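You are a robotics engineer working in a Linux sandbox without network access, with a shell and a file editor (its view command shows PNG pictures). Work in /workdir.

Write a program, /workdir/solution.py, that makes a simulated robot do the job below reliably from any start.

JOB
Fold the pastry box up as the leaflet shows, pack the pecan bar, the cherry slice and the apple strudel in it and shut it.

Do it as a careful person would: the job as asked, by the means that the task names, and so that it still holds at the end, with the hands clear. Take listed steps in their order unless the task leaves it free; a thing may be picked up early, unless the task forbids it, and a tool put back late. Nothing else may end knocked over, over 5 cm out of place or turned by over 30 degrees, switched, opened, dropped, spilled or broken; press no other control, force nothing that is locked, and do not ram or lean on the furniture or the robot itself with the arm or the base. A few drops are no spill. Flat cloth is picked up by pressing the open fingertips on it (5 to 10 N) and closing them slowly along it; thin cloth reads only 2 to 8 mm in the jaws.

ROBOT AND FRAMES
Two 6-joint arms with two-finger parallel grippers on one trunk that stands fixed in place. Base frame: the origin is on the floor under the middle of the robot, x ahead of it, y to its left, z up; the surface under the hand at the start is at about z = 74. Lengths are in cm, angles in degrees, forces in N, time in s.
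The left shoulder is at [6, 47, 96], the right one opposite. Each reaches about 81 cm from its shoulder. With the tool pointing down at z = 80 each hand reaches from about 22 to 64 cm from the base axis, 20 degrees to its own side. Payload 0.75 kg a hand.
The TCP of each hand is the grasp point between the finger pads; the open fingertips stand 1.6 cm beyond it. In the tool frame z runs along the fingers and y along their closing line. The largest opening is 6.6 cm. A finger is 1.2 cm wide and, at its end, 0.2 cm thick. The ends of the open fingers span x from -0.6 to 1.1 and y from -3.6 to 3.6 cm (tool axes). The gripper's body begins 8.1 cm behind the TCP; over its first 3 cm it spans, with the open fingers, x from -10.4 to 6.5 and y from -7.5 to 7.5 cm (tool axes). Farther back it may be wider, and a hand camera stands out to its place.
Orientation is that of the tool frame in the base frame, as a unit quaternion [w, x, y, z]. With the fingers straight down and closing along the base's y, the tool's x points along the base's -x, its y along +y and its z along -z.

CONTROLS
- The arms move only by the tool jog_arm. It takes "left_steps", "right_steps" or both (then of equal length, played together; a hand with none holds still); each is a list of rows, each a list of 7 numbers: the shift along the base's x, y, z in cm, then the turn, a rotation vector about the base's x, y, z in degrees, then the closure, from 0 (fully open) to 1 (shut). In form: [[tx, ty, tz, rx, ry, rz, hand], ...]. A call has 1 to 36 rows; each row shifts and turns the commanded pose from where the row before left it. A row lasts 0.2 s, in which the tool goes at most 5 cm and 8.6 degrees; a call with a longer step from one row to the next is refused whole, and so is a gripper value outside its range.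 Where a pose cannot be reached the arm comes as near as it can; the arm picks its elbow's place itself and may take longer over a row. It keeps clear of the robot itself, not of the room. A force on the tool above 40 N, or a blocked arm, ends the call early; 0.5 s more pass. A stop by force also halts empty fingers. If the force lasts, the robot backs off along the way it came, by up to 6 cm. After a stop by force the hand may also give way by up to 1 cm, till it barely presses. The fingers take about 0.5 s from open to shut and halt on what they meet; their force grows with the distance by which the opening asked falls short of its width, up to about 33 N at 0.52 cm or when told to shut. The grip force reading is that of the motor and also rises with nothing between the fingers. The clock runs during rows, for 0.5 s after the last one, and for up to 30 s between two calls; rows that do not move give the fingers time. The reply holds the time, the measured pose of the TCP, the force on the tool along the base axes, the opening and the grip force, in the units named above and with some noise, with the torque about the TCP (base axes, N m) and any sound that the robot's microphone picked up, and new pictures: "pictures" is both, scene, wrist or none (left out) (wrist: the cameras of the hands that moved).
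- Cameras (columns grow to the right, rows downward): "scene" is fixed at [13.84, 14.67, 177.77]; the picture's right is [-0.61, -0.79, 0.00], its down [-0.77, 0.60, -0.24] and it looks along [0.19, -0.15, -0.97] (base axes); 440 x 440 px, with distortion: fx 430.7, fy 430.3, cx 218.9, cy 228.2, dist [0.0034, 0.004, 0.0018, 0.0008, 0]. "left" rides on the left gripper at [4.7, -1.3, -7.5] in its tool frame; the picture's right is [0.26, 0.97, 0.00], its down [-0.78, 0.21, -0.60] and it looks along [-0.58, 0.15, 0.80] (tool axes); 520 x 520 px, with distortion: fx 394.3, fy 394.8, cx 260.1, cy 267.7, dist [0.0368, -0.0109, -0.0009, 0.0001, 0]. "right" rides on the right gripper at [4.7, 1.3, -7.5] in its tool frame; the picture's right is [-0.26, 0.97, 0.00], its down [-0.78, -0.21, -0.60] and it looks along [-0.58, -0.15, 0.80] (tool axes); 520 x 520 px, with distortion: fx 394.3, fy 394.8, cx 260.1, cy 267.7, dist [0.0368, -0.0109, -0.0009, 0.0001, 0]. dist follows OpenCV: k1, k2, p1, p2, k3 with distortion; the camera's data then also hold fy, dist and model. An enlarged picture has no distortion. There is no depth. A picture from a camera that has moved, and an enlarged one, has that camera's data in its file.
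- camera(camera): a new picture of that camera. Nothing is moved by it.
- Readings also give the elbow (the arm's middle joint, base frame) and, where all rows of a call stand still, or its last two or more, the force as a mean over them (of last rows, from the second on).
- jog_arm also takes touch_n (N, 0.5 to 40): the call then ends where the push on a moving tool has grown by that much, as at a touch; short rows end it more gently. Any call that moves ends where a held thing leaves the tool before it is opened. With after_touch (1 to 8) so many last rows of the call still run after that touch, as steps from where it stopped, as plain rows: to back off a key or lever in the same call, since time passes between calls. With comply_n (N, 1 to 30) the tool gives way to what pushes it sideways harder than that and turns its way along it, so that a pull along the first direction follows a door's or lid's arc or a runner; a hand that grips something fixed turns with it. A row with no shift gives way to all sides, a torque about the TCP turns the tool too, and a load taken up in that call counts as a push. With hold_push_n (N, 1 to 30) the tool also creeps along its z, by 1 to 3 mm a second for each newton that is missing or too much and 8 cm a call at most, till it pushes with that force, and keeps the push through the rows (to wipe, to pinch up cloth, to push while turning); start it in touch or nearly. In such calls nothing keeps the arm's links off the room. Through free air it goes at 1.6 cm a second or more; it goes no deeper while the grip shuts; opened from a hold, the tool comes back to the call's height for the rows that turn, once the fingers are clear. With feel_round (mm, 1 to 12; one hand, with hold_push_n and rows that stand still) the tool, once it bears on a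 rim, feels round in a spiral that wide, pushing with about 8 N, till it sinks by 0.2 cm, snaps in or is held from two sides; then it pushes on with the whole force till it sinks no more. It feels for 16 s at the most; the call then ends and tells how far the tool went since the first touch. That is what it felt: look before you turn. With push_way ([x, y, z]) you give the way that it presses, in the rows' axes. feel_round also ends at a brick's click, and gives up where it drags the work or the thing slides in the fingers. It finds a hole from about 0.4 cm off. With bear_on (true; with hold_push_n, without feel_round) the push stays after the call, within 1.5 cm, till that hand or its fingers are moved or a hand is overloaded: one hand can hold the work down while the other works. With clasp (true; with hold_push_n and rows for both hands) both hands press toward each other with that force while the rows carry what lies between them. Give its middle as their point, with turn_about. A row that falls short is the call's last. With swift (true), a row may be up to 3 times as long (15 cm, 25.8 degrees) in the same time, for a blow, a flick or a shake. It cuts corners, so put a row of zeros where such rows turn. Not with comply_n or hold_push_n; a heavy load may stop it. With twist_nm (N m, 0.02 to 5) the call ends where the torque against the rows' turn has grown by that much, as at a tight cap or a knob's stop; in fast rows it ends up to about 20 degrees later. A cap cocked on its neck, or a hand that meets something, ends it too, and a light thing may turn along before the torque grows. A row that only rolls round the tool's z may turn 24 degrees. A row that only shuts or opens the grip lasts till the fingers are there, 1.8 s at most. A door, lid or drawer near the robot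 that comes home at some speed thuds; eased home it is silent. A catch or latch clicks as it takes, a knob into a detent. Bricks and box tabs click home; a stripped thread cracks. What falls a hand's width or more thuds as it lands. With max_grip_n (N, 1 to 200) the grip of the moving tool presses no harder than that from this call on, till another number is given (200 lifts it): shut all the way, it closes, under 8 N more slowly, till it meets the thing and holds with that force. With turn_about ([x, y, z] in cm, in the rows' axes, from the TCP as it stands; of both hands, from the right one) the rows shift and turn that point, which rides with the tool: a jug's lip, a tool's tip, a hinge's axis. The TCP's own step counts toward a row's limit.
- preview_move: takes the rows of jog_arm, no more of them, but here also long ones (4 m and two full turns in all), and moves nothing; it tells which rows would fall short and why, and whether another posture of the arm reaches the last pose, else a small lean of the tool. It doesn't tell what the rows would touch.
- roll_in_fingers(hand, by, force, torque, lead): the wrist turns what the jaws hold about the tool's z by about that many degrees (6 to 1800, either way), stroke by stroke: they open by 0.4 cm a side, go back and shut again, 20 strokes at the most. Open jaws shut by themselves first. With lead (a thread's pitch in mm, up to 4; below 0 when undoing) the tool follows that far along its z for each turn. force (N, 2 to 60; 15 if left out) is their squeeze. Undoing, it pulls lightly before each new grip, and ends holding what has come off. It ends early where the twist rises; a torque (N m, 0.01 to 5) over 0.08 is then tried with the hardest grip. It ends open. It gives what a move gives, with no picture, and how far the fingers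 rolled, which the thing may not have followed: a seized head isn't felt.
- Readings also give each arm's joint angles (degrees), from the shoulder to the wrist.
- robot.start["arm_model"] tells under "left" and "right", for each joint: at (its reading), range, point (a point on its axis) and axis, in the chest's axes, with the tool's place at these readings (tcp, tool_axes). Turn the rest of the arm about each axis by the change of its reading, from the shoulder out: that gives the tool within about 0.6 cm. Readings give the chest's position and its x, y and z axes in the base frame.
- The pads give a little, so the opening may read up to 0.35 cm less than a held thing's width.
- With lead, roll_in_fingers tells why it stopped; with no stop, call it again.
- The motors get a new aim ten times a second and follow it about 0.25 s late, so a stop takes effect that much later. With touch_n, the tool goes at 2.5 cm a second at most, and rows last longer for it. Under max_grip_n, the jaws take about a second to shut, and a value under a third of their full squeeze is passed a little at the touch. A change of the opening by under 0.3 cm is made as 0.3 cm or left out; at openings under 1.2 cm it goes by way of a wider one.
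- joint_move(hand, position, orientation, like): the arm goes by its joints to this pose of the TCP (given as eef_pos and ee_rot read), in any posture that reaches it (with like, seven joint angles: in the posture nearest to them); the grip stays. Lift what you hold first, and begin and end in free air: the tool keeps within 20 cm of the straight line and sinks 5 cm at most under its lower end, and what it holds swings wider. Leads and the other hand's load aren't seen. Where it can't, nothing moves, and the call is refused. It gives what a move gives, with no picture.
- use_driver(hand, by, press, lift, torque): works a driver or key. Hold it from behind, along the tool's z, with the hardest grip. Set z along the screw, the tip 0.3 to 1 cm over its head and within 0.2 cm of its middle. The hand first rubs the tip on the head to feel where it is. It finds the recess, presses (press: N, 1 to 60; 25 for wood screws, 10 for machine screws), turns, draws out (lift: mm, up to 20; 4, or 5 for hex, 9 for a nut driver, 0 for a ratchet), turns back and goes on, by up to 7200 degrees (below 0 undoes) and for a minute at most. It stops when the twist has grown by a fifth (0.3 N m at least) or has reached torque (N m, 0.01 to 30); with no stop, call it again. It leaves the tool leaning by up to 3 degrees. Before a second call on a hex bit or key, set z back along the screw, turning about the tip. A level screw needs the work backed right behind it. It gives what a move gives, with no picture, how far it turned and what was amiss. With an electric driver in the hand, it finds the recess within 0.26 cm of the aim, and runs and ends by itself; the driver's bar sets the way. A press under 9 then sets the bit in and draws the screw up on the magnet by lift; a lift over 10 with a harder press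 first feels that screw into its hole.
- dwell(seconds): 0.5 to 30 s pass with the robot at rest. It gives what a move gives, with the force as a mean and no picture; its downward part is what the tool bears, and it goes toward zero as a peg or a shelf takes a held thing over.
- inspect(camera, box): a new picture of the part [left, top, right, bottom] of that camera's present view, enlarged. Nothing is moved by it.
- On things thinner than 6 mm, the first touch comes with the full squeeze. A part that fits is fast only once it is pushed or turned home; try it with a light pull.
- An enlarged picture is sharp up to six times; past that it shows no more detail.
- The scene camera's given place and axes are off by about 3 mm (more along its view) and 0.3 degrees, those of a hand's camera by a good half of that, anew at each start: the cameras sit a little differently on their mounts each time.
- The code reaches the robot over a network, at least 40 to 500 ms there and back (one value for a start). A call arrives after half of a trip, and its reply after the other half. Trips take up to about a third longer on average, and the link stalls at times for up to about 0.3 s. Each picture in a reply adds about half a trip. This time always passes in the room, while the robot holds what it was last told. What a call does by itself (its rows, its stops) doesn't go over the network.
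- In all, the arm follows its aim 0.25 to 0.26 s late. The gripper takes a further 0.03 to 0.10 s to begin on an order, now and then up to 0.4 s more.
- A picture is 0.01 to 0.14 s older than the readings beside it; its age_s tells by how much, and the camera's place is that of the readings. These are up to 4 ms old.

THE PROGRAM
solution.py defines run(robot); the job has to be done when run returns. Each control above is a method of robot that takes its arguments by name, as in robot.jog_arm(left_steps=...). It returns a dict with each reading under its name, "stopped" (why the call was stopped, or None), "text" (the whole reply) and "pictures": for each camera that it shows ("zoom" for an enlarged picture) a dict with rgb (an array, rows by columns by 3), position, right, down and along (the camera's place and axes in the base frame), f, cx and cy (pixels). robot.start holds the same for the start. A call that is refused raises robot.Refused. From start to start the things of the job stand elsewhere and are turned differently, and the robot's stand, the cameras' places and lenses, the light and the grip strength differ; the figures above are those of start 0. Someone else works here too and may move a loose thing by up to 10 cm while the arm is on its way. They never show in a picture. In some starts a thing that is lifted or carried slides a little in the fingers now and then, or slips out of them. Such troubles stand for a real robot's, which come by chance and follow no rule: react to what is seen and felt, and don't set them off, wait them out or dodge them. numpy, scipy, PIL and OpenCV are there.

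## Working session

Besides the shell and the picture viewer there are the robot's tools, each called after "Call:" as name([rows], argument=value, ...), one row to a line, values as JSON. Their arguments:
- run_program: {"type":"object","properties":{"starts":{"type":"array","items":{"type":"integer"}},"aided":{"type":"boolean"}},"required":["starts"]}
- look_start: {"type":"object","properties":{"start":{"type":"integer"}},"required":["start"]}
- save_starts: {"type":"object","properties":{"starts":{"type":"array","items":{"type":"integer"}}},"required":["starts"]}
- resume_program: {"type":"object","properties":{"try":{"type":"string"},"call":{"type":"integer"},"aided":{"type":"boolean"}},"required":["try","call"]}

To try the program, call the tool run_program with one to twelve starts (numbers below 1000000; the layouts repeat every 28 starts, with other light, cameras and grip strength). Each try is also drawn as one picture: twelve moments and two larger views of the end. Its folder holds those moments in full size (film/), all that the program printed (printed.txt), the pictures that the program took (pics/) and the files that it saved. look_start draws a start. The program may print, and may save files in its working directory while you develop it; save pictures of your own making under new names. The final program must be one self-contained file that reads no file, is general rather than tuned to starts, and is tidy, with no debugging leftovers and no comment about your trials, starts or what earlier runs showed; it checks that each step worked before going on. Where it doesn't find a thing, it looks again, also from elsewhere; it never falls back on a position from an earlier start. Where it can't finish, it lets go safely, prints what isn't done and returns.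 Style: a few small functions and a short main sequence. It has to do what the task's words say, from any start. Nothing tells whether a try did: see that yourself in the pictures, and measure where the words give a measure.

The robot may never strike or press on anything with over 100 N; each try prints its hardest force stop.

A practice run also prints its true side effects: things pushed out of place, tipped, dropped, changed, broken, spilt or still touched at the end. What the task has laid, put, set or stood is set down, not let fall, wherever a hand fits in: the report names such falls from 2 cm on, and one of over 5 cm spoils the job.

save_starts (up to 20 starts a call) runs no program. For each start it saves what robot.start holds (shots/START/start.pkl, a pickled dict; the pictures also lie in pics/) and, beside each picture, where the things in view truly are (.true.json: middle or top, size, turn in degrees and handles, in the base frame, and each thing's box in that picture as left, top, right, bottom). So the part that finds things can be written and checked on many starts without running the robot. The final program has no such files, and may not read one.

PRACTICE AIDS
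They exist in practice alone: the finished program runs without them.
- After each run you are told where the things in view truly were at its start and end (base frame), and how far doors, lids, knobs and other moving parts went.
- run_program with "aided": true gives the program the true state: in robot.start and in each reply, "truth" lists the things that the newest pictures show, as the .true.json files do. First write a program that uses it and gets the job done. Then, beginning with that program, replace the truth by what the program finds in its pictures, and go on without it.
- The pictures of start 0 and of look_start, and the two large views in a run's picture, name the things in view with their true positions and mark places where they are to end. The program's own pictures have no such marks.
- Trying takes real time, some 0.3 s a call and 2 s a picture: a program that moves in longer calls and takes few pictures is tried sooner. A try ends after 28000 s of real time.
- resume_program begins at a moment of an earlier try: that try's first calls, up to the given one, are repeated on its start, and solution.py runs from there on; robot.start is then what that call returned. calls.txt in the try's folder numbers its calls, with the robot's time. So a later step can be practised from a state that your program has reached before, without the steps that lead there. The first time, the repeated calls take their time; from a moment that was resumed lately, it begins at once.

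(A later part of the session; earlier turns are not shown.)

View /workdir/runs/004_start1/pics/001_zoom.png

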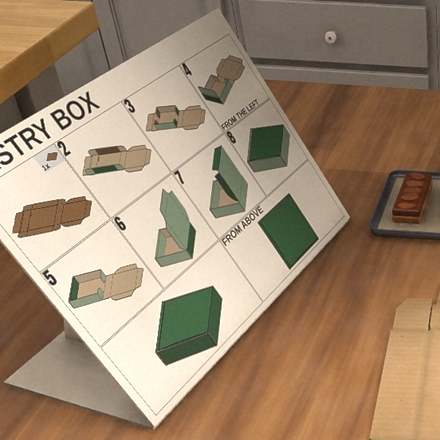

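View /workdir/runs/004_start1/pics/006_zoom.png

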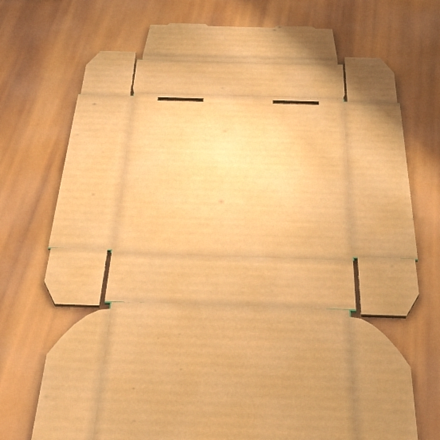

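View /workdir/runs/004_start1/film.png

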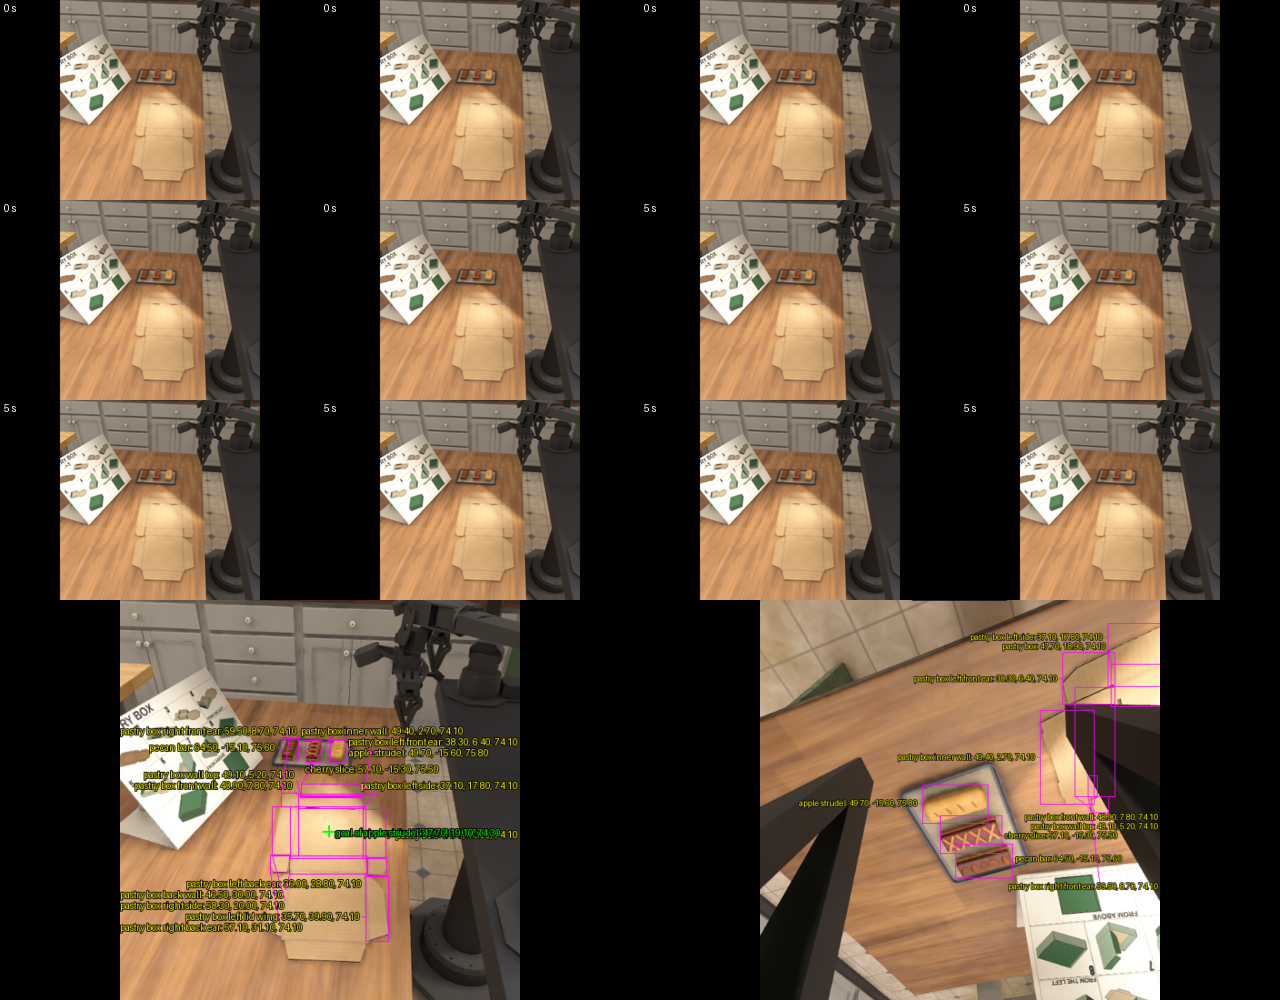

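```bash
cd /workdir; cat > solution.py <<'E'
import numpy as np, json
from scipy.spatial.transform import Rotation as Rot
def quat(q): return Rot.from_quat([q[1],q[2],q[3],q[0]])
def show(r,tag=''):
    print(tag,r['time_s'],r['stopped'])
    for h in ['left','right']:
        print('  ',h,r[h+'_eef_pos'],np.round(quat(r[h+'_ee_rot']).as_rotvec(degrees=True),1),r[h+'_contact_force'],r[h+'_opening'],r[h+'_joint angles'])
def run(robot):
    r=robot.start
    print(r.keys())
    print(json.dumps(r['truth']))
    show(r)
    r=robot.jog_arm(left_steps=[[1,0,2,0,0,0,0]]*5,right_steps=[[1,0,2,0,0,0,0]]*5); show(r,'a')
    print(r['text'])
    r=robot.jog_arm(left_steps=[[0,0,0,0,0,0,0]]*2); show(r,'still')
    r=robot.jog_arm(left_steps=[[0,0,0,0,0,0,0]]*2); show(r,'still')
    r=robot.jog_arm(left_steps=[[0,0,0,0,0,0,0]]*2); show(r,'still')
    r=robot.jog_arm(left_steps=[[0,0,-0.2,0,0,0,0]]*1); show(r,'-.2')
    r=robot.jog_arm(left_steps=[[0,0,-0.2,0,0,0,0]]*1); show(r,'-.2')
    r=robot.jog_arm(left_steps=[[0,0,-0.2,0,0,0,0]]*1); show(r,'-.2')
    r=robot.jog_arm(left_steps=[[0,0,0.2,0,0,0,0]]*1); show(r,'+.2')
    r=robot.jog_arm(left_steps=[[0,0,0.2,0,0,0,0]]*1); show(r,'+.2')
    r=robot.jog_arm(left_steps=[[0,0,0.2,0,0,0,0]]*1); show(r,'+.2')
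    r=robot.jog_arm(left_steps=[[2,0,-1,0,-4,0,0]]*6,pictures='both'); show(r,'tilt')
    for b in [[0,0,520,520],[60,130,260,330],[260,130,460,330],[60,260,260,460],[260,260,460,460]]:
        robot.inspect(camera='left',box=b)
    print(robot.preview_move(left_steps=[[40,0,0,0,0,0,0]])['text'])
E
```

```text
(no output)
```

Call:
run_program(starts=[1], aided=true)

```text
start 1: the program ran to its end; ended at 16 s after 17 calls; force stops 0; side effects: none; picture: runs/005_start1/film.png
truly, at the start (base frame, cm): pastry box middle [47.7, 18.9, 74.1], turned 6.0 degrees; pecan bar middle [64.5, -15.1, 75.6], turned -179.0 degrees; pastry box inside top [47.7, 19.1, 74.3], turned 6.0 degrees; cherry slice middle [57.1, -15.3, 75.5], turned -179.0 degrees; apple strudel middle [49.7, -15.6, 75.8], turned 179.0 degrees; pastry box left side middle [37.1, 17.8, 74.1], turned to 0.0 degrees (shut 90.0, open 0.0); pastry box left front ear middle [38.3, 6.4, 74.1], turned to -0.0 degrees (shut 90.0, open 0.0); pastry box front wall middle [48.9, 7.8, 74.1], turned to -0.0 degrees (shut 90.0, open 0.0); pastry box left back ear middle [36.0, 28.8, 74.1], turned to 0.0 degrees (shut 90.0, open 0.0); pastry box wall top middle [49.1, 5.2, 74.1], turned to -0.0 degrees (shut 90.0, open 0.0); pastry box inner wall middle [49.4, 2.7, 74.1], turned to -0.0 degrees (shut 90.0, open 0.0); pastry box back wall middle [46.5, 30.0, 74.1], turned to -0.0 degrees (shut 90.0, open 0.0); pastry box right side middle [58.3, 20.0, 74.1], turned to 0.0 degrees (shut 90.0, open 0.0); pastry box right front ear middle [59.5, 8.7, 74.1], turned to -0.0 degrees (shut 90.0, open 0.0); pastry box left lid wing middle [35.7, 39.9, 74.1], turned to 0.0 degrees (shut 90.0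, open 0.0); pastry box right back ear middle [57.1, 31.1, 74.1], turned to 0.0 degrees (shut 90.0, open 0.0)
truly, at the end (base frame, cm): pastry box middle [47.7, 18.9, 74.1], turned 6.0 degrees; pecan bar middle [64.5, -15.1, 75.6], turned -179.0 degrees; pastry box inside top [47.7, 19.1, 74.3], turned 6.0 degrees; cherry slice middle [57.1, -15.3, 75.5], turned -179.0 degrees; apple strudel middle [49.7, -15.6, 75.8], turned 179.0 degrees; pastry box front wall middle [48.9, 7.8, 74.1], turned to -0.0 degrees (shut 90.0, open 0.0); pastry box wall top middle [49.1, 5.2, 74.1], turned to -0.0 degrees (shut 90.0, open 0.0); pastry box inner wall middle [49.4, 2.7, 74.1], turned to -0.0 degrees (shut 90.0, open 0.0); pastry box right front ear middle [59.5, 8.7, 74.1], turned to -0.0 degrees (shut 90.0, open 0.0); pastry box right side middle [58.3, 20.0, 74.1], turned to 0.0 degrees (shut 90.0, open 0.0); pastry box left front ear middle [38.3, 6.4, 74.1], turned to -0.0 degrees (shut 90.0, open 0.0); pastry box left side middle [37.1, 17.8, 74.1], turned to 0.0 degrees (shut 90.0, open 0.0); pastry box back wall middle [46.5, 30.0, 74.1], turned to -0.0 degrees (shut 90.0, open 0.0); pastry box right back ear middle [57.1, 31.1, 74.1], turned to 0.0 degrees (shut 90.0, open 0.0); pastry box left back ear middle [36.0, 28.8, 74.1], turned to 0.0 degrees (shut 90.0, open 0.0); baking tray middle [57.1, -15.3, 74.5], turned -178.0 degrees
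truly, parts that move: pastry box left side turns from 90 (shut) to 0 (open) degrees: 0 at the start, 0 to 0 on the way, 0 at the end; pastry box left front ear turns from 90 (shut) to 0 (open) degrees: -0 at the start, -0 to -0 on the way, -0 at the end; pastry box front wall turns from 90 (shut) to 0 (open) degrees: -0 at the start, -0 to -0 on the way, -0 at the end; pastry box left back ear turns from 90 (shut) to 0 (open) degrees: 0 at the start, 0 to 0 on the way, 0 at the end; pastry box wall top turns from 90 (shut) to 0 (open) degrees: -0 at the start, -0 to -0 on the way, -0 at the end; pastry box inner wall turns from 90 (shut) to 0 (open) degrees: -0 at the start, -0 to -0 on the way, -0 at the end; pastry box back wall turns from 90 (shut) to 0 (open) degrees: -0 at the start, -0 to -0 on the way, -0 at the end; pastry box right side turns from 90 (shut) to 0 (open) degrees: 0 at the start, 0 to 0 on the way, 0 at the end
115.18] [   0.4 -179.7   -0. ] [1.6, 3.1, 4.0] 6.59 [56.3, 32.9, 0.0, 22.2, 0.4, 125.2, 56.3]
still 4.2 None
   left [38.24, 11.99, 112.3] [  -0.2 -179.4   -0.9] [-9.5, 9.0, -7.8] 6.59 [47.4, 34.3, 0.0, 26.0, 0.0, 120.5, 47.2]
   right [31.33, -8.85, 115.16] [   0.4 -179.7    0.2] [1.2, 1.5, 3.4] 6.59 [56.3, 32.9, 0.0, 22.2, 0.4, 125.2, 56.3]
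still 5.4 None
   left [38.25, 11.99, 112.3] [  -0.2 -179.4   -0.9] [-8.2, 9.5, -6.9] 6.59 [47.4, 34.3, 0.0, 26.0, 0.0, 120.5, 47.2]
   right [31.34, -8.85, 115.14] [   0.4 -179.7    0.2] [0.8, 1.0, 2.4] 6.59 [56.3, 32.9, 0.0, 22.3, 0.4, 125.2, 56.3]
-.2 6.4 None
   left [38.28, 11.95, 112.28] [  -0.2 -179.5   -0.9] [1.5, -1.2, 3.1] 6.59 [47.4, 34.4, 0.0, 25.9, 0.0, 120.5, 47.2]
   right [31.34, -8.84, 115.12] [   0.4 -179.7    0.2] [-0.8, 1.3, 2.2] 6.59 [56.3, 32.9, 0.0, 22.3, 0.4, 125.2, 56.3]
-.2 7.5 None
   left [38.41, 11.81, 111.62] [  -0.2 -179.2   -1.4] [7.8, -8.0, 7.5] 6.59 [47.4, 34.5, 0.0, 27.2, 0.0, 119.6, 47.2]
   right [31.35, -8.84, 115.11] [   0.4 -179.7    0.2] [-0.4, 2.0, 2.0] 6.59 [56.3, 32.9, 0.0, 22.3, 0.4, 125.2, 56.3]
-.2 8.4 None
   left [38.53, 11.68, 110.83] [  -0.2 -178.7   -2.3] [13.5, -15.2, 8.4] 6.59 [47.4, 34.4, 0.0, 29.0, 0.0, 118.6, 47.2]
   right [31.35, -8.84, 115.1] [   0.4 -179.7    0.4] [-0.2, 1.0, 2.6] 6.59 [56.3, 32.9, 0.0, 22.3, 0.4, 125.2, 56.2]
+.2 9.4 None
   left [38.39, 11.83, 111.38] [  -0.2 -179.    -2. ] [-6.6, 7.4, -7.9] 6.59 [47.3, 34.1, 0.0, 28.4, 0.0, 119.1, 47.2]
   right [31.35, -8.84, 115.09] [   0.4 -179.7    0.4] [-0.2, 1.0, 2.3] 6.59 [56.3, 32.9, 0.0, 22.3, 0.4, 125.2, 56.2]
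+.2 10.5 None
   left [38.31, 11.93, 111.97] [  -0.2 -179.3   -1.3] [-1.8, 1.6, -0.6] 6.59 [47.3, 34.1, 0.0, 27.1, 0.0, 119.9, 47.2]
   right [31.36, -8.84, 115.08] [   0.4 -179.7    0.4] [0.1, 0.7, 1.3] 6.59 [56.3, 32.9, 0.0, 22.3, 0.4, 125.2, 56.2]
+.2 11.5 None
   left [38.24, 12.03, 112.02] [  -0.2 -179.2   -1.4] [-7.6, 9.0, -8.2] 6.59 [47.3, 34.1, 0.0, 27.0, 0.0, 120.2, 47.2]
   right [31.36, -8.84, 115.07] [   0.4 -179.7    0.4] [-1.0, 0.5, 0.6] 6.59 [56.3, 32.9, 0.0, 22.3, 0.4, 125.2, 56.2]
tilt 13.5 None
   left [49.91, 11.82, 105.38] [  0.8 157.7   1.4] [4.6, -5.0, 1.3] 6.59 [44.3, 33.2, 0.0, 45.2, -16.0, 86.0, 42.6]
   right [31.37, -8.86, 115.05] [   0.4 -179.5    0.4] [-0.2, -0.4, 1.2] 6.59 [56.3, 32.9, 0.0, 22.4, 0.3, 125.2, 56.2]
left hand would fall short: row 1 (row 1: the arm is stretched; short by 35.9 cm and 0.0 degrees; no clear posture reaches the last pose from here)
```

```bash
cd /workdir; head -c 7000 runs/005_start1/printed.txt | cut -c1-900 | head -30; ls runs/005_start1/pics | grep png; python3 -c "
from PIL import Image
import numpy as np,glob
f=sorted(glob.glob('runs/005_start1/pics/*.png'))
a=[np.array(Image.open(x).convert('RGB').resize((520,520))) for x in f[-6:]]
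Image.fromarray(np.vstack([np.hstack(a[:3]),np.hstack(a[3:])])).save('pics/t.png')"
```

```text
dict_keys(['stopped', 'text', 'time_s', 'left_eef_pos', 'left_ee_rot', 'left_contact_force', 'left_torque', 'left_opening', 'left_grip_force', 'left_joint angles', 'left_elbow', 'right_eef_pos', 'right_ee_rot', 'right_contact_force', 'right_torque', 'right_opening', 'right_grip_force', 'right_joint angles', 'right_elbow', 'chest position', 'chest axes', 'truth', 'pictures', 'arm_model'])
[{"name": "pastry box", "centre": [47.7, 18.9, 74.1], "size": [16.8, 17.8, 0.3], "yaw": 6.0, "tilt": 0, "foot_top_z": [74.0, 74.3]}, {"name": "pecan bar", "centre": [64.5, -15.1, 75.6], "size": [3.8, 10.0, 2.4], "yaw": -179.0, "tilt": 0, "foot_top_z": [74.4, 76.8]}, {"name": "pastry box inside", "top": [47.7, 19.1, 74.3], "size": [14.1, 14.1], "yaw": 6.0}, {"name": "cherry slice", "centre": [57.1, -15.3, 75.5], "size": [3.8, 10.0, 2.3], "yaw": -179.0, "tilt": 0, "foot_top_z": [74.4, 76.7]}, {"name": "apple strudel", "centre": [49.7, -15.6, 75.8], "size": [4.0, 10.0, 2.8], "yaw": 179.0, "tilt": 0, "foot_top_z": [74.4, 77.2]}, {"name": "pastry box left side", "centre": [37.1, 17.8, 74.1], "moves": "turns", "axis": [-0.1, 0.99, 0.0], "pivot": [39.3, 18.0, 74.1], "now": 0.0, "shut_open": [90.0, 0.0]}, {"name": "pastry box left front ear", "centre": [38.3, 6.4, 74.1], "handles": [[39.5, 4.3, 
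 0.0 None
   left [33.14, 12.15, 102.17] [  -0.4 -179.4   -1.3] [1.5, 0.0, -0.5] 6.59 [52.1, 17.2, 0.0, 74.3, 0.0, 89.6, 51.8]
   right [27.36, -9.04, 106.86] [   0.2 -179.5    1.3] [-0.5, 0.0, -1.0] 6.59 [60.6, 16.3, 0.0, 66.6, 0.1, 98.1, 60.4]
a 1.8 None
   left [38.22, 12.0, 112.26] [  -0.2 -179.4   -1.1] [-9.9, 11.6, -9.7] 6.59 [47.4, 34.2, 0.0, 26.3, 0.0, 120.5, 47.2]
   right [31.33, -8.85, 115.25] [   0.4 -179.7   -0.2] [1.8, 2.1, 2.4] 6.59 [56.3, 32.8, 0.0, 22.2, 0.4, 125.1, 56.3]
time_s: 1.8
left_eef_pos: [38.22, 12.0, 112.26]
left_ee_rot: [-0.005, 0.001, 1.0, 0.006]
left_contact_force: [-9.9, 11.6, -9.7]
left_torque: [-0.15, -0.16, 0.02]
left_opening: 6.59
left_grip_force: 0.0
left_joint angles: [47.4, 34.2, 0.0, 26.3, 0.0, 120.5, 47.2]
left_elbow: [20.81, 30.99, 117.51]
right_eef_pos: [31.33, -8.85, 115.25]
right_ee_rot: [-0.003, -0.002, 1.0, 0.001]
right_contact_force: [1.8, 2.1, 2.4]
right_torque: [-0.03, 0.06, 0.0]
right_opening: 6.59
right_grip_force: 0.0
right_joint angles: [56.3, 32.8, 0.0, 22.2, 0.4, 125.1, 56.3]
right_elbow: [17.79, -29.29, 118.01]
right hand out of reach, approached as far as the arm can: row 5 (row 5: joint 5 at its end (1 is at the shoulder); short by 2.3 cm and 0.0 degrees)
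left joints allow a turn about the tool's z of: [220.0, -120.0]
right joints allow a turn about the tool's z of: [110.0, -230.0]
chest position: [0.0, -0.02, 96.0]
chest axes: [[1.0, 0.0, 0.0], [0.0, 1.0, 0.0], [0.0, 0.0, 1.0]]
000_left.png
000_right.png
000_scene.png
013_left.png
013_scene.png
014_zoom.png
015_zoom.png
016_zoom.png
017_zoom.png
018_zoom.png
```

View /workdir/pics/t.png

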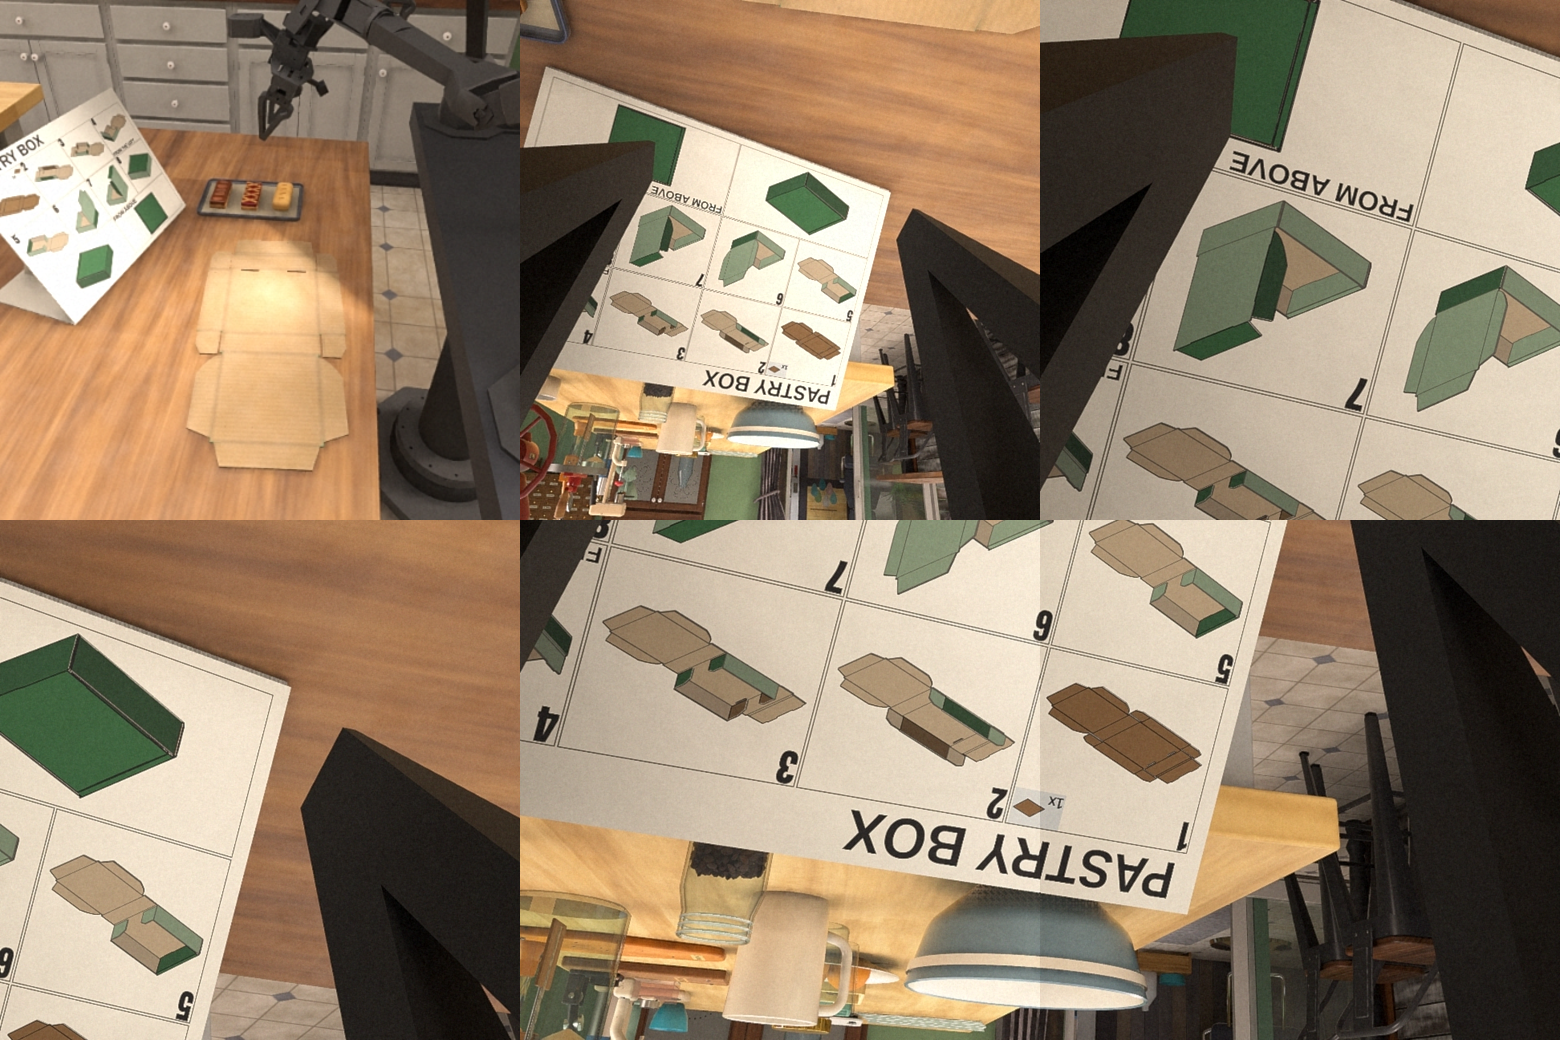

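```bash
mkdir -p /workdir/dev; cd /workdir/dev; cat > lib0.py <<'E'
import numpy as np, json, pickle, time
import cv2
from scipy.spatial.transform import Rotation as Rot
np.set_printoptions(precision=2,suppress=True,linewidth=200)
def quat(q): return Rot.from_quat([q[1],q[2],q[3],q[0]]).as_matrix()
def rv(v): return Rot.from_rotvec(np.asarray(v,float),degrees=True).as_matrix()
def rvec(M): return Rot.from_matrix(M).as_rotvec(degrees=True)
def unit(v): v=np.asarray(v,float); return v/np.linalg.norm(v)
def frame(z,y):
    z=unit(z); y=np.asarray(y,float); y=unit(y-z*(y@z)); return np.column_stack([np.cross(y,z),y,z])
DOWN=frame([0,0,-1],[0,1,0])
LOG=open('log.txt','w')
def log(*a): print(*a,file=LOG,flush=True)
class Bot:
    def __init__(s,robot):
        s.robot=robot; s.r=robot.start; s.n=0; s.rec=[]
        s.cmd={h:(s.pos(h),s.rot(h)) for h in ('left','right')}
        s.grip={h:float(np.clip(1-s.r[h+'_opening']/6.59,0,1)) for h in ('left','right')}
        s.truth={}; s.take(s.r,'start')
    def pos(s,h): return np.array(s.r[h+'_eef_pos'],float)
    def rot(s,h): return quat(s.r[h+'_ee_rot'])
    def take(s,r,tag=''):
        if 'left_eef_pos' in r: s.r=r
        for t in r.get('truth') or []: s.truth[t['name'].replace('pastry box ','')]=t
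        s.rec.append((tag,dict(r),{h:s.cmd[h] for h in s.cmd}))
        return r
    def save(s): pickle.dump(s.rec,open('rec.pkl','wb'))
    def show(s,tag,hands=('left','right')):
        for h in hands:
            p,R=s.cmd[h]
            log(f"{len(s.rec)-1:3d} {tag:10s} t={s.r['time_s']} {h[0]} pos",s.pos(h),'err',s.pos(h)-p,'rerr',rvec(s.rot(h)@R.T).round(1),'F',s.r[h+'_contact_force'],'op',s.r[h+'_opening'],s.r['stopped'] or '')
        for l in s.r['text'].split('\n'):
            if not any(l.startswith(k) for k in ('time_s','left_','right_','chest','left joints','right joints','pictures','truth')): log('     >',l[:300])
    def angles(s):
        log('      ',{k:t['now'] for k,t in s.truth.items() if 'now' in t and abs(t['now'])>0.5},s.truth['pastry box']['centre'],s.truth['pastry box']['yaw'],s.truth['pastry box']['tilt'])
    def rows(s,h,way,step,turn):
        p,R=s.cmd[h]; out=[]; g=s.grip[h]
        for w in way:
            q=p if w[0] is None else np.asarray(w[0],float); Q=R if len(w)<2 or w[1] is None else w[1]
            if len(w)>2 and w[2] is not None: g=w[2]
            d=q-p; v=rvec(Q@R.T); n=max(1,int(np.ceil(max(np.linalg.norm(d)/step,np.linalg.norm(v)/turn)-1e-6)))
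            out+=[[*map(float,d/n),*map(float,v/n),float(g)]]*n
            p,R=q,Q
        s.cmd[h]=(p,R); s.grip[h]=g
        return out
    def go(s,left=None,right=None,step=3,turn=8,tag='',pictures='none',**kw):
        rows={h:s.rows(h,w,step,turn) for h,w in (('left',left),('right',right)) if w}
        n=max(map(len,rows.values()))
        for h in rows: rows[h]+=[[0,0,0,0,0,0,s.grip[h]]]*(n-len(rows[h]))
        for i in range(0,n,36):
            r=s.robot.jog_arm(**{h+'_steps':rows[h][i:i+36] for h in rows},pictures=pictures if i+36>=n else 'none',**kw)
            s.take(r,tag); s.show(tag,rows)
            if r['stopped']: break
        return r
    def cam(s,c,tag=''): return s.take(s.robot.camera(camera=c),tag)
    def zoom(s,c,box,tag=''): return s.take(s.robot.inspect(camera=c,box=[int(x) for x in box]),tag)
    def boxframe(s):
        t=s.truth['pastry box']; return np.array([*t['centre'][:2],74.0]),rv([0,0,t['yaw']])
def run(robot):
    b=Bot(robot)
    try: main(b)
    finally: b.save()
E
cat > mk.sh <<'E'
#!/bin/bash
cat "$@" > /workdir/solution.py; python3 -m py_compile /workdir/solution.py
E
chmod +x mk.sh
cat > e1.py <<'E'
def main(b):
    # leaflet close-ups and survey of the blank
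    b.go(left=[([52,10,100],rv([0,-12,0])@DOWN)],pictures='wrist',tag='leaf')
    for bx in [[130,130,390,390],[130,260,390,520],[0,200,260,460],[260,200,520,460]]: b.zoom('left',bx)
    c,R=b.boxframe()
    C=np.array([[0.26,0.97,0],[-0.78,0.21,-0.6],[-0.58,0.15,0.8]]).T
    for y in (-8,8,24):
        Rc=R@frame([0,0,-1],[1,0,0]); T=Rc@np.linalg.inv(C); T=Rot.from_matrix(T).as_matrix()
        p=c+R@[-4,y,40]-T@[4.7,-1.3,-7.5]
        b.go(left=[(p,T)],pictures='wrist',tag='top')
        b.zoom('left',[130,0,390,260]);b.zoom('left',[130,130,390,390])
    log(json.dumps(b.truth))
E
./mk.sh lib0.py e1.py
```

```text
(no output)
```

Call:
run_program(starts=[26], aided=true)

```text
start 26: the program ran to its end; ended at 11 s after 14 calls; force stops 0; side effects: none; picture: runs/006_start26/film.png
truly, at the start (base frame, cm): pastry box middle [46.4, 1.3, 74.1], turned 0.0 degrees; pecan bar middle [56.6, -30.7, 75.6], turned 162.0 degrees; pastry box inside top [46.4, 1.5, 74.3], turned 0.0 degrees; cherry slice middle [49.5, -28.5, 75.5], turned 162.0 degrees; apple strudel middle [42.4, -26.4, 75.8], turned 160.0 degrees; pastry box left side middle [35.7, 1.3, 74.1], turned to 0.0 degrees (shut 90.0, open 0.0); pastry box left back ear middle [35.8, 12.4, 74.1], turned to 0.0 degrees (shut 90.0, open 0.0); pastry box back wall middle [46.4, 12.5, 74.1], turned to -0.0 degrees (shut 90.0, open 0.0); pastry box left front ear middle [35.8, -10.1, 74.1], turned to -0.0 degrees (shut 90.0, open 0.0); pastry box left lid wing middle [36.7, 23.5, 74.1], turned to 0.0 degrees (shut 90.0, open 0.0); pastry box front wall middle [46.4, -9.8, 74.1], turned to -0.0 degrees (shut 90.0, open 0.0); baking tray middle [49.5, -28.5, 74.5], turned 163.0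 degrees; pastry box wall top middle [46.4, -12.4, 74.1], turned to -0.0 degrees (shut 90.0, open 0.0); pastry box lid middle [46.4, 23.2, 74.1], turned to 0.0 degrees (shut 90.0, open 0.0); pastry box right side middle [57.1, 1.3, 74.1], turned to 0.0 degrees (shut 90.0, open 0.0); pastry box inner wall middle [46.4, -15.0, 74.1], turned to -0.0 degrees (shut 90.0, open 0.0)
truly, at the end (base frame, cm): pastry box middle [46.4, 1.3, 74.1], turned 0.0 degrees; pecan bar middle [56.6, -30.7, 75.6], turned 162.0 degrees; pastry box inside top [46.4, 1.5, 74.3], turned 0.0 degrees; cherry slice middle [49.5, -28.5, 75.5], turned 162.0 degrees; apple strudel middle [42.4, -26.4, 75.8], turned 160.0 degrees; pastry box lid flap middle [46.4, 33.4, 74.1], turned to 0.0 degrees (shut 90.0, open 0.0); pastry box right lid wing middle [56.1, 23.5, 74.1], turned to 0.0 degrees (shut 90.0, open 0.0); pastry box lid middle [46.4, 23.2, 74.1], turned to 0.0 degrees (shut 90.0, open 0.0); yellow t-shirt middle [61.0, 65.2, 76.2], its own corners (two of the hem, then the upper outer ends) [[63.3, 60.1, 74.3], [60.4, 65.6, 74.2], [67.2, 68.4, 74.1], [49.5, 60.8, 74.1]], the middle of its top edge [57.5, 69.7, 74.2], 22% lying open; baking tray middle [49.5, -28.5, 74.5], turned 163.0 degrees; pastry box left lid wing middle [36.7, 23.5, 74.1], turned to 0.0 degrees (shut 90.0, open 0.0); pastry box back wall middle [46.4, 12.5, 74.1], turned to -0.0 degrees (shut 90.0, open 0.0); pastry box right back ear middle [57.0, 12.5, 74.1], turned to 0.0 degrees (shut 90.0, open 0.0); pastry box inner wall middle [46.4, -15.0, 74.1], turned to -0.0 degrees (shut 90.0, open 0.0); pastry box left back ear middle [35.8, 12.4, 74.1], turned to 0.0 degrees (shut 90.0, open 0.0); pastry box wall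 top middle [46.4, -12.4, 74.1], turned to -0.0 degrees (shut 90.0, open 0.0)
truly, parts that move: pastry box left side turns from 90 (shut) to 0 (open) degrees: 0 at the start, 0 to 0 on the way, 0 at the end; pastry box left back ear turns from 90 (shut) to 0 (open) degrees: 0 at the start, 0 to 0 on the way, 0 at the end; pastry box back wall turns from 90 (shut) to 0 (open) degrees: -0 at the start, -0 to -0 on the way, -0 at the end; pastry box left front ear turns from 90 (shut) to 0 (open) degrees: -0 at the start, -0 to -0 on the way, -0 at the end; pastry box left lid wing turns from 90 (shut) to 0 (open) degrees: 0 at the start, 0 to 0 on the way, 0 at the end; pastry box front wall turns from 90 (shut) to 0 (open) degrees: -0 at the start, -0 to -0 on the way, -0 at the end; pastry box wall top turns from 90 (shut) to 0 (open) degrees: -0 at the start, -0 to -0 on the way, -0 at the end; pastry box lid turns from 90 (shut) to 0 (open) degrees: 0 at the start, 0 to 0 on the way, 0 at the end
```

```bash
cd /workdir; ls runs/006_start26 runs/006_start26/pics | grep -v json; cut -c1-250 runs/006_start26/log.txt; cat > dev/mont.py <<'E'
import sys,glob
from PIL import Image, ImageDraw
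import numpy as np
cols=int(sys.argv[1]); sz=int(sys.argv[2]); f=sys.argv[3:]
a=[]
for x in f:
    im=Image.open(x).convert('RGB').resize((sz,sz),Image.LANCZOS); ImageDraw.Draw(im).text((3,3),x.split('/')[-1][:-4],fill=(255,255,0)); a.append(np.array(im))
while len(a)%cols: a.append(a[0]*0)
Image.fromarray(np.vstack([np.hstack(a[i:i+cols]) for i in range(0,len(a),cols)])).save('/workdir/pics/t.png')
E
python3 dev/mont.py 4 400 $(ls runs/006_start26/pics/*.png | tail -n +4)
```

```text
runs/006_start26:
calls.txt
film
film.png
log.txt
pics
printed.txt
rec.pkl
solution.py

runs/006_start26/pics:
000_left.png
000_right.png
000_scene.png
001_left.png
002_zoom.png
003_zoom.png
004_zoom.png
005_zoom.png
006_left.png
007_zoom.png
008_zoom.png
010_left.png
011_zoom.png
012_zoom.png
013_left.png
014_zoom.png
016_zoom.png
  1 leaf       t=2.1 l pos [ 51.77   9.91 100.24] err [-0.23 -0.09  0.24] rerr [-0.5  0.3 -0.3] F [-2.6, 2.2, 0.9] op 6.6 
  6 top        t=4.6 l pos [ 51.79   9.9  100.26] err [ 9.96 16.54 -4.81] rerr [  2.4 -48.1  14.9] F [0.1, 1.0, 1.1] op 6.6 
     > left hand out of reach, approached as far as the arm can: row 1 (row 1: the arm is stretched; short by 2.7 cm and 7.0 degrees)
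  9 top        t=7.5 l pos [51.92 26.01 99.19] err [10.09 16.65 -5.88] rerr [  3.4 -47.   14.7] F [12.1, -6.0, 1.4] op 6.6 
 12 top        t=10.2 l pos [51.84 41.91 99.55] err [10.01 16.55 -5.52] rerr [  2.7 -46.9  15.1] F [11.6, -1.4, 1.7] op 6.6 
{"pastry box": {"name": "pastry box", "centre": [46.4, 1.3, 74.1], "size": [16.8, 17.8, 0.3], "yaw": 0.0, "tilt": 0, "foot_top_z": [74.0, 74.3]}, "pecan bar": {"name": "pecan bar", "centre": [56.6, -30.7, 75.6], "size": [3.8, 10.0, 2.4], "yaw": 162.0
```

View /workdir/pics/t.png

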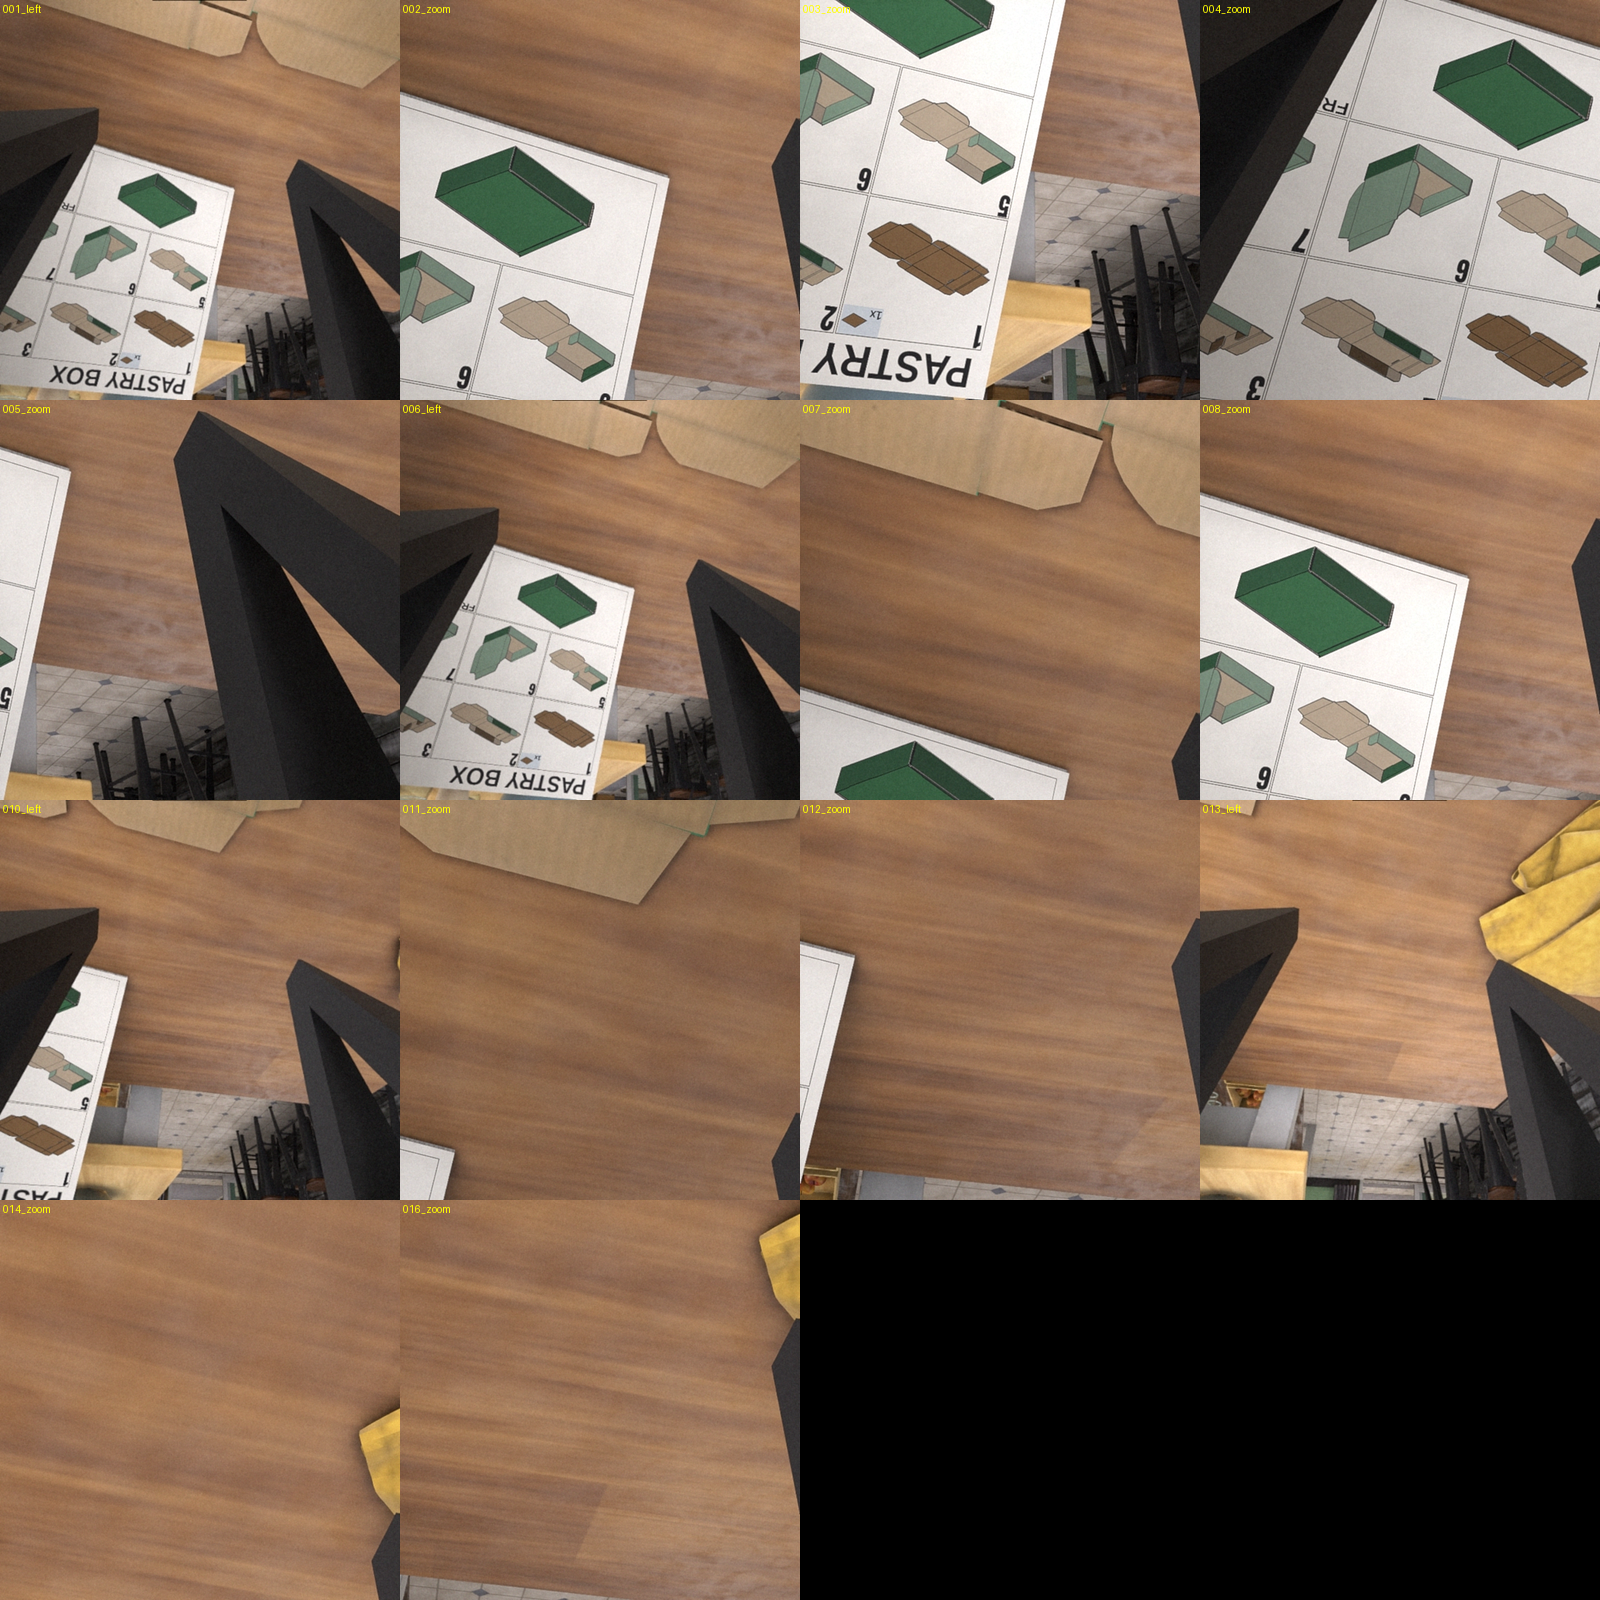

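```bash
cd /workdir/dev; cat > kin.py <<'E'
SH={'left':np.array([6,47,96.]),'right':np.array([6,-47,96.])}
UP=np.hypot(30,6); OFF=np.degrees(np.arctan2(6,30))
LIM=np.array([[-175,175],[-104,70],[2,178],[-175,175],[-105,126],[-175,175]],float)
def Rx(a): a=np.radians(a); c,s=np.cos(a),np.sin(a); return np.array([[1,0,0],[0,c,-s],[0,s,c]])
def Ry(a): a=np.radians(a); c,s=np.cos(a),np.sin(a); return np.array([[c,0,s],[0,1,0],[-s,0,c]])
def Rz(a): a=np.radians(a); c,s=np.cos(a),np.sin(a); return np.array([[c,-s,0],[s,c,0],[0,0,1]])
def fk(h,q,full=False):
    m=-1 if h=='left' else 1
    A=Rz(m*q[0]); e=SH[h]+A@Ry(q[1]+OFF)@[0,0,UP]
    F=A@Ry(q[1]+q[2]); w=e+F@[0,0,30.]
    T=F@Rz(m*q[3])@Ry(q[4])@Rz(m*q[5])
    p=w+20*T[:,2]
    return (p,T,e,w) if full else (p,T)
def ik(h,p,T,flip=False):
    m=-1 if h=='left' else 1
    d=np.asarray(p,float)-20*T[:,2]-SH[h]; r=np.hypot(d[0],d[1]); L=np.linalg.norm(d)
    if L>UP+30-1e-6: return None
    az=np.degrees(np.arctan2(d[1],d[0]))
    bend=np.degrees(np.arccos(np.clip((L*L-UP*UP-900)/(2*UP*30),-1,1)))
    a=np.degrees(np.arctan2(r,d[2])-np.arctan2(30*np.sin(np.radians(bend)),UP+30*np.cos(np.radians(bend))))
    q2=a-OFF; q3=bend+OFF
    W=(Rz(az)@Ry(q2+q3)).T@T
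    s=-1 if flip else 1
    q5=s*np.degrees(np.arccos(np.clip(W[2,2],-1,1)))
    q4=np.degrees(np.arctan2(s*W[1,2],s*W[0,2])); q6=np.degrees(np.arctan2(s*W[2,1],-s*W[2,0]))
    return np.array([m*az,q2,q3,m*q4,q5,m*q6])
def margin(h,p,T):
    q=ik(h,p,T)
    if q is None: return -99
    return float(min((q-LIM[:,0]).min(),(LIM[:,1]-q).min(),q[2]-OFF))
def joints(r,h): q=r[h+'_joint angles']; return np.array(q[:2]+q[3:],float)
E
cat > t.py <<'E'
import os; os.chdir('/tmp')
exec(open('/workdir/dev/lib0.py').read()); exec(open('/workdir/dev/kin.py').read())
for run_ in ['005_start1','006_start26']:
  if not os.path.exists(f'/workdir/runs/{run_}/rec.pkl'): continue
  for tag,r,c in pickle.load(open(f'/workdir/runs/{run_}/rec.pkl','rb')):
    if 'left_eef_pos' not in r: continue
    for h in ('left','right'):
        q=joints(r,h); p,T=fk(h,q)
        print(h,q,p-r[h+'_eef_pos'],rvec(T@quat(r[h+'_ee_rot']).T),ik(h,r[h+'_eef_pos'],quat(r[h+'_ee_rot']))-q)
E
python3 t.py | head -12
```

```text
left [ 55.3  33.1  47.6   0.  100.2  55. ] [ 0.04 -0.03 -0.03] [-0.06  0.06 -0.07] [ 0.05 -0.12  0.14 -0.08 -0.    0.11]
right [11.9 -1.1 91.9  0.1 90.1 11.8] [ 0.04  0.   -0.02] [ 0.03 -0.02 -0.02] [ 0.02 -0.07  0.05 -0.02  0.04  0.01]
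left [ 41.5  54.9  12.8  -7.4 103.1  38.9] [-0.   -0.05 -0.11] [ 0.05  0.13 -0.11] [-0.02 -1.2   2.2  -0.04 -1.11  0.21]
right [11.9 -1.1 91.9  0.1 90.1 11.8] [ 0.03  0.   -0.03] [ 0.03 -0.02 -0.02] [ 0.02 -0.05  0.01 -0.02  0.06  0.01]
left [ 41.5  55.   12.4  -7.4 103.2  38.8] [-0.   -0.06 -0.02] [ 0.03 -0.01 -0.07] [-0.06 -1.29  2.54  0.07 -1.24  0.19]
right [11.9 -1.1 91.9  0.1 90.1 11.8] [ 0.03  0.   -0.03] [ 0.03 -0.02 -0.02] [ 0.02 -0.05  0.01 -0.02  0.06  0.01]
left [26.5 23.2 71.4 -4.9 76.  27. ] [ 0.02 -0.06 -0.05] [-0.01 -0.01 -0.07] [-0.05 -0.09  0.06 -0.01  0.06  0.01]
right [11.9 -1.1 91.8  0.1 90.1 11.8] [0.07 0.01 0.02] [ 0.05 -0.11 -0.02] [ 0.02 -0.05  0.09 -0.02  0.08  0.01]
left [ 6.6 13.6 85.2 -0.6 70.8  6.5] [ 0.02 -0.02 -0.06] [-0.02  0.16 -0.13] [ 0.01 -0.16  0.13 -0.07 -0.12  0.16]
right [11.9 -1.1 91.8  0.1 90.1 11.8] [0.07 0.   0.02] [ 0.05 -0.11 -0.02] [ 0.04 -0.05  0.09 -0.02  0.08  0.02]
```

```bash
cd /workdir/dev; cat > e1.py <<'E'
CAM={'left':(np.array([4.7,-1.3,-7.5]),unit([-0.58,0.15,0.8])),'right':(np.array([4.7,1.3,-7.5]),unit([-0.58,-0.15,0.8]))}
def view(h,target,dist,T):
    c,a=CAM[h]; a=unit(a+0.25*np.array([0.78,0,0.6]))
    return np.asarray(target)-T@(c+a*dist),T
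def main(b):
    c,R=b.boxframe()
    b.go(right=[([30,-30,100],DOWN)])
    for tg,d,az,tl in (([0,-9,0],28,-40,15),([0,8,0],30,-30,20),([0,24,0],30,-10,20)):
        T=Rz(az)@Ry(tl)@DOWN
        p,T=view('left',c+R@tg,d,T); log(margin('left',p,T))
        b.go(left=[(p,T)],pictures='wrist',tag='top')
        b.zoom('left',[130,0,390,260])
    log(json.dumps(b.truth))
    b.go(left=[([45,8,92],Rz(-90)@Ry(-20)@DOWN)],right=[([45,-14,92],Rz(90)@DOWN)],pictures='wrist')
    b.go(right=[(None,Rz(0)@DOWN)]); b.cam('left')
    b.go(right=[(None,None,1),(None,),(None,),(None,)]); b.cam('left')
    b.go(right=[(None,Rz(-90)@DOWN)]); b.cam('left'); b.cam('right')
E
./mk.sh lib0.py kin.py e1.py
```

```text
(no output)
```

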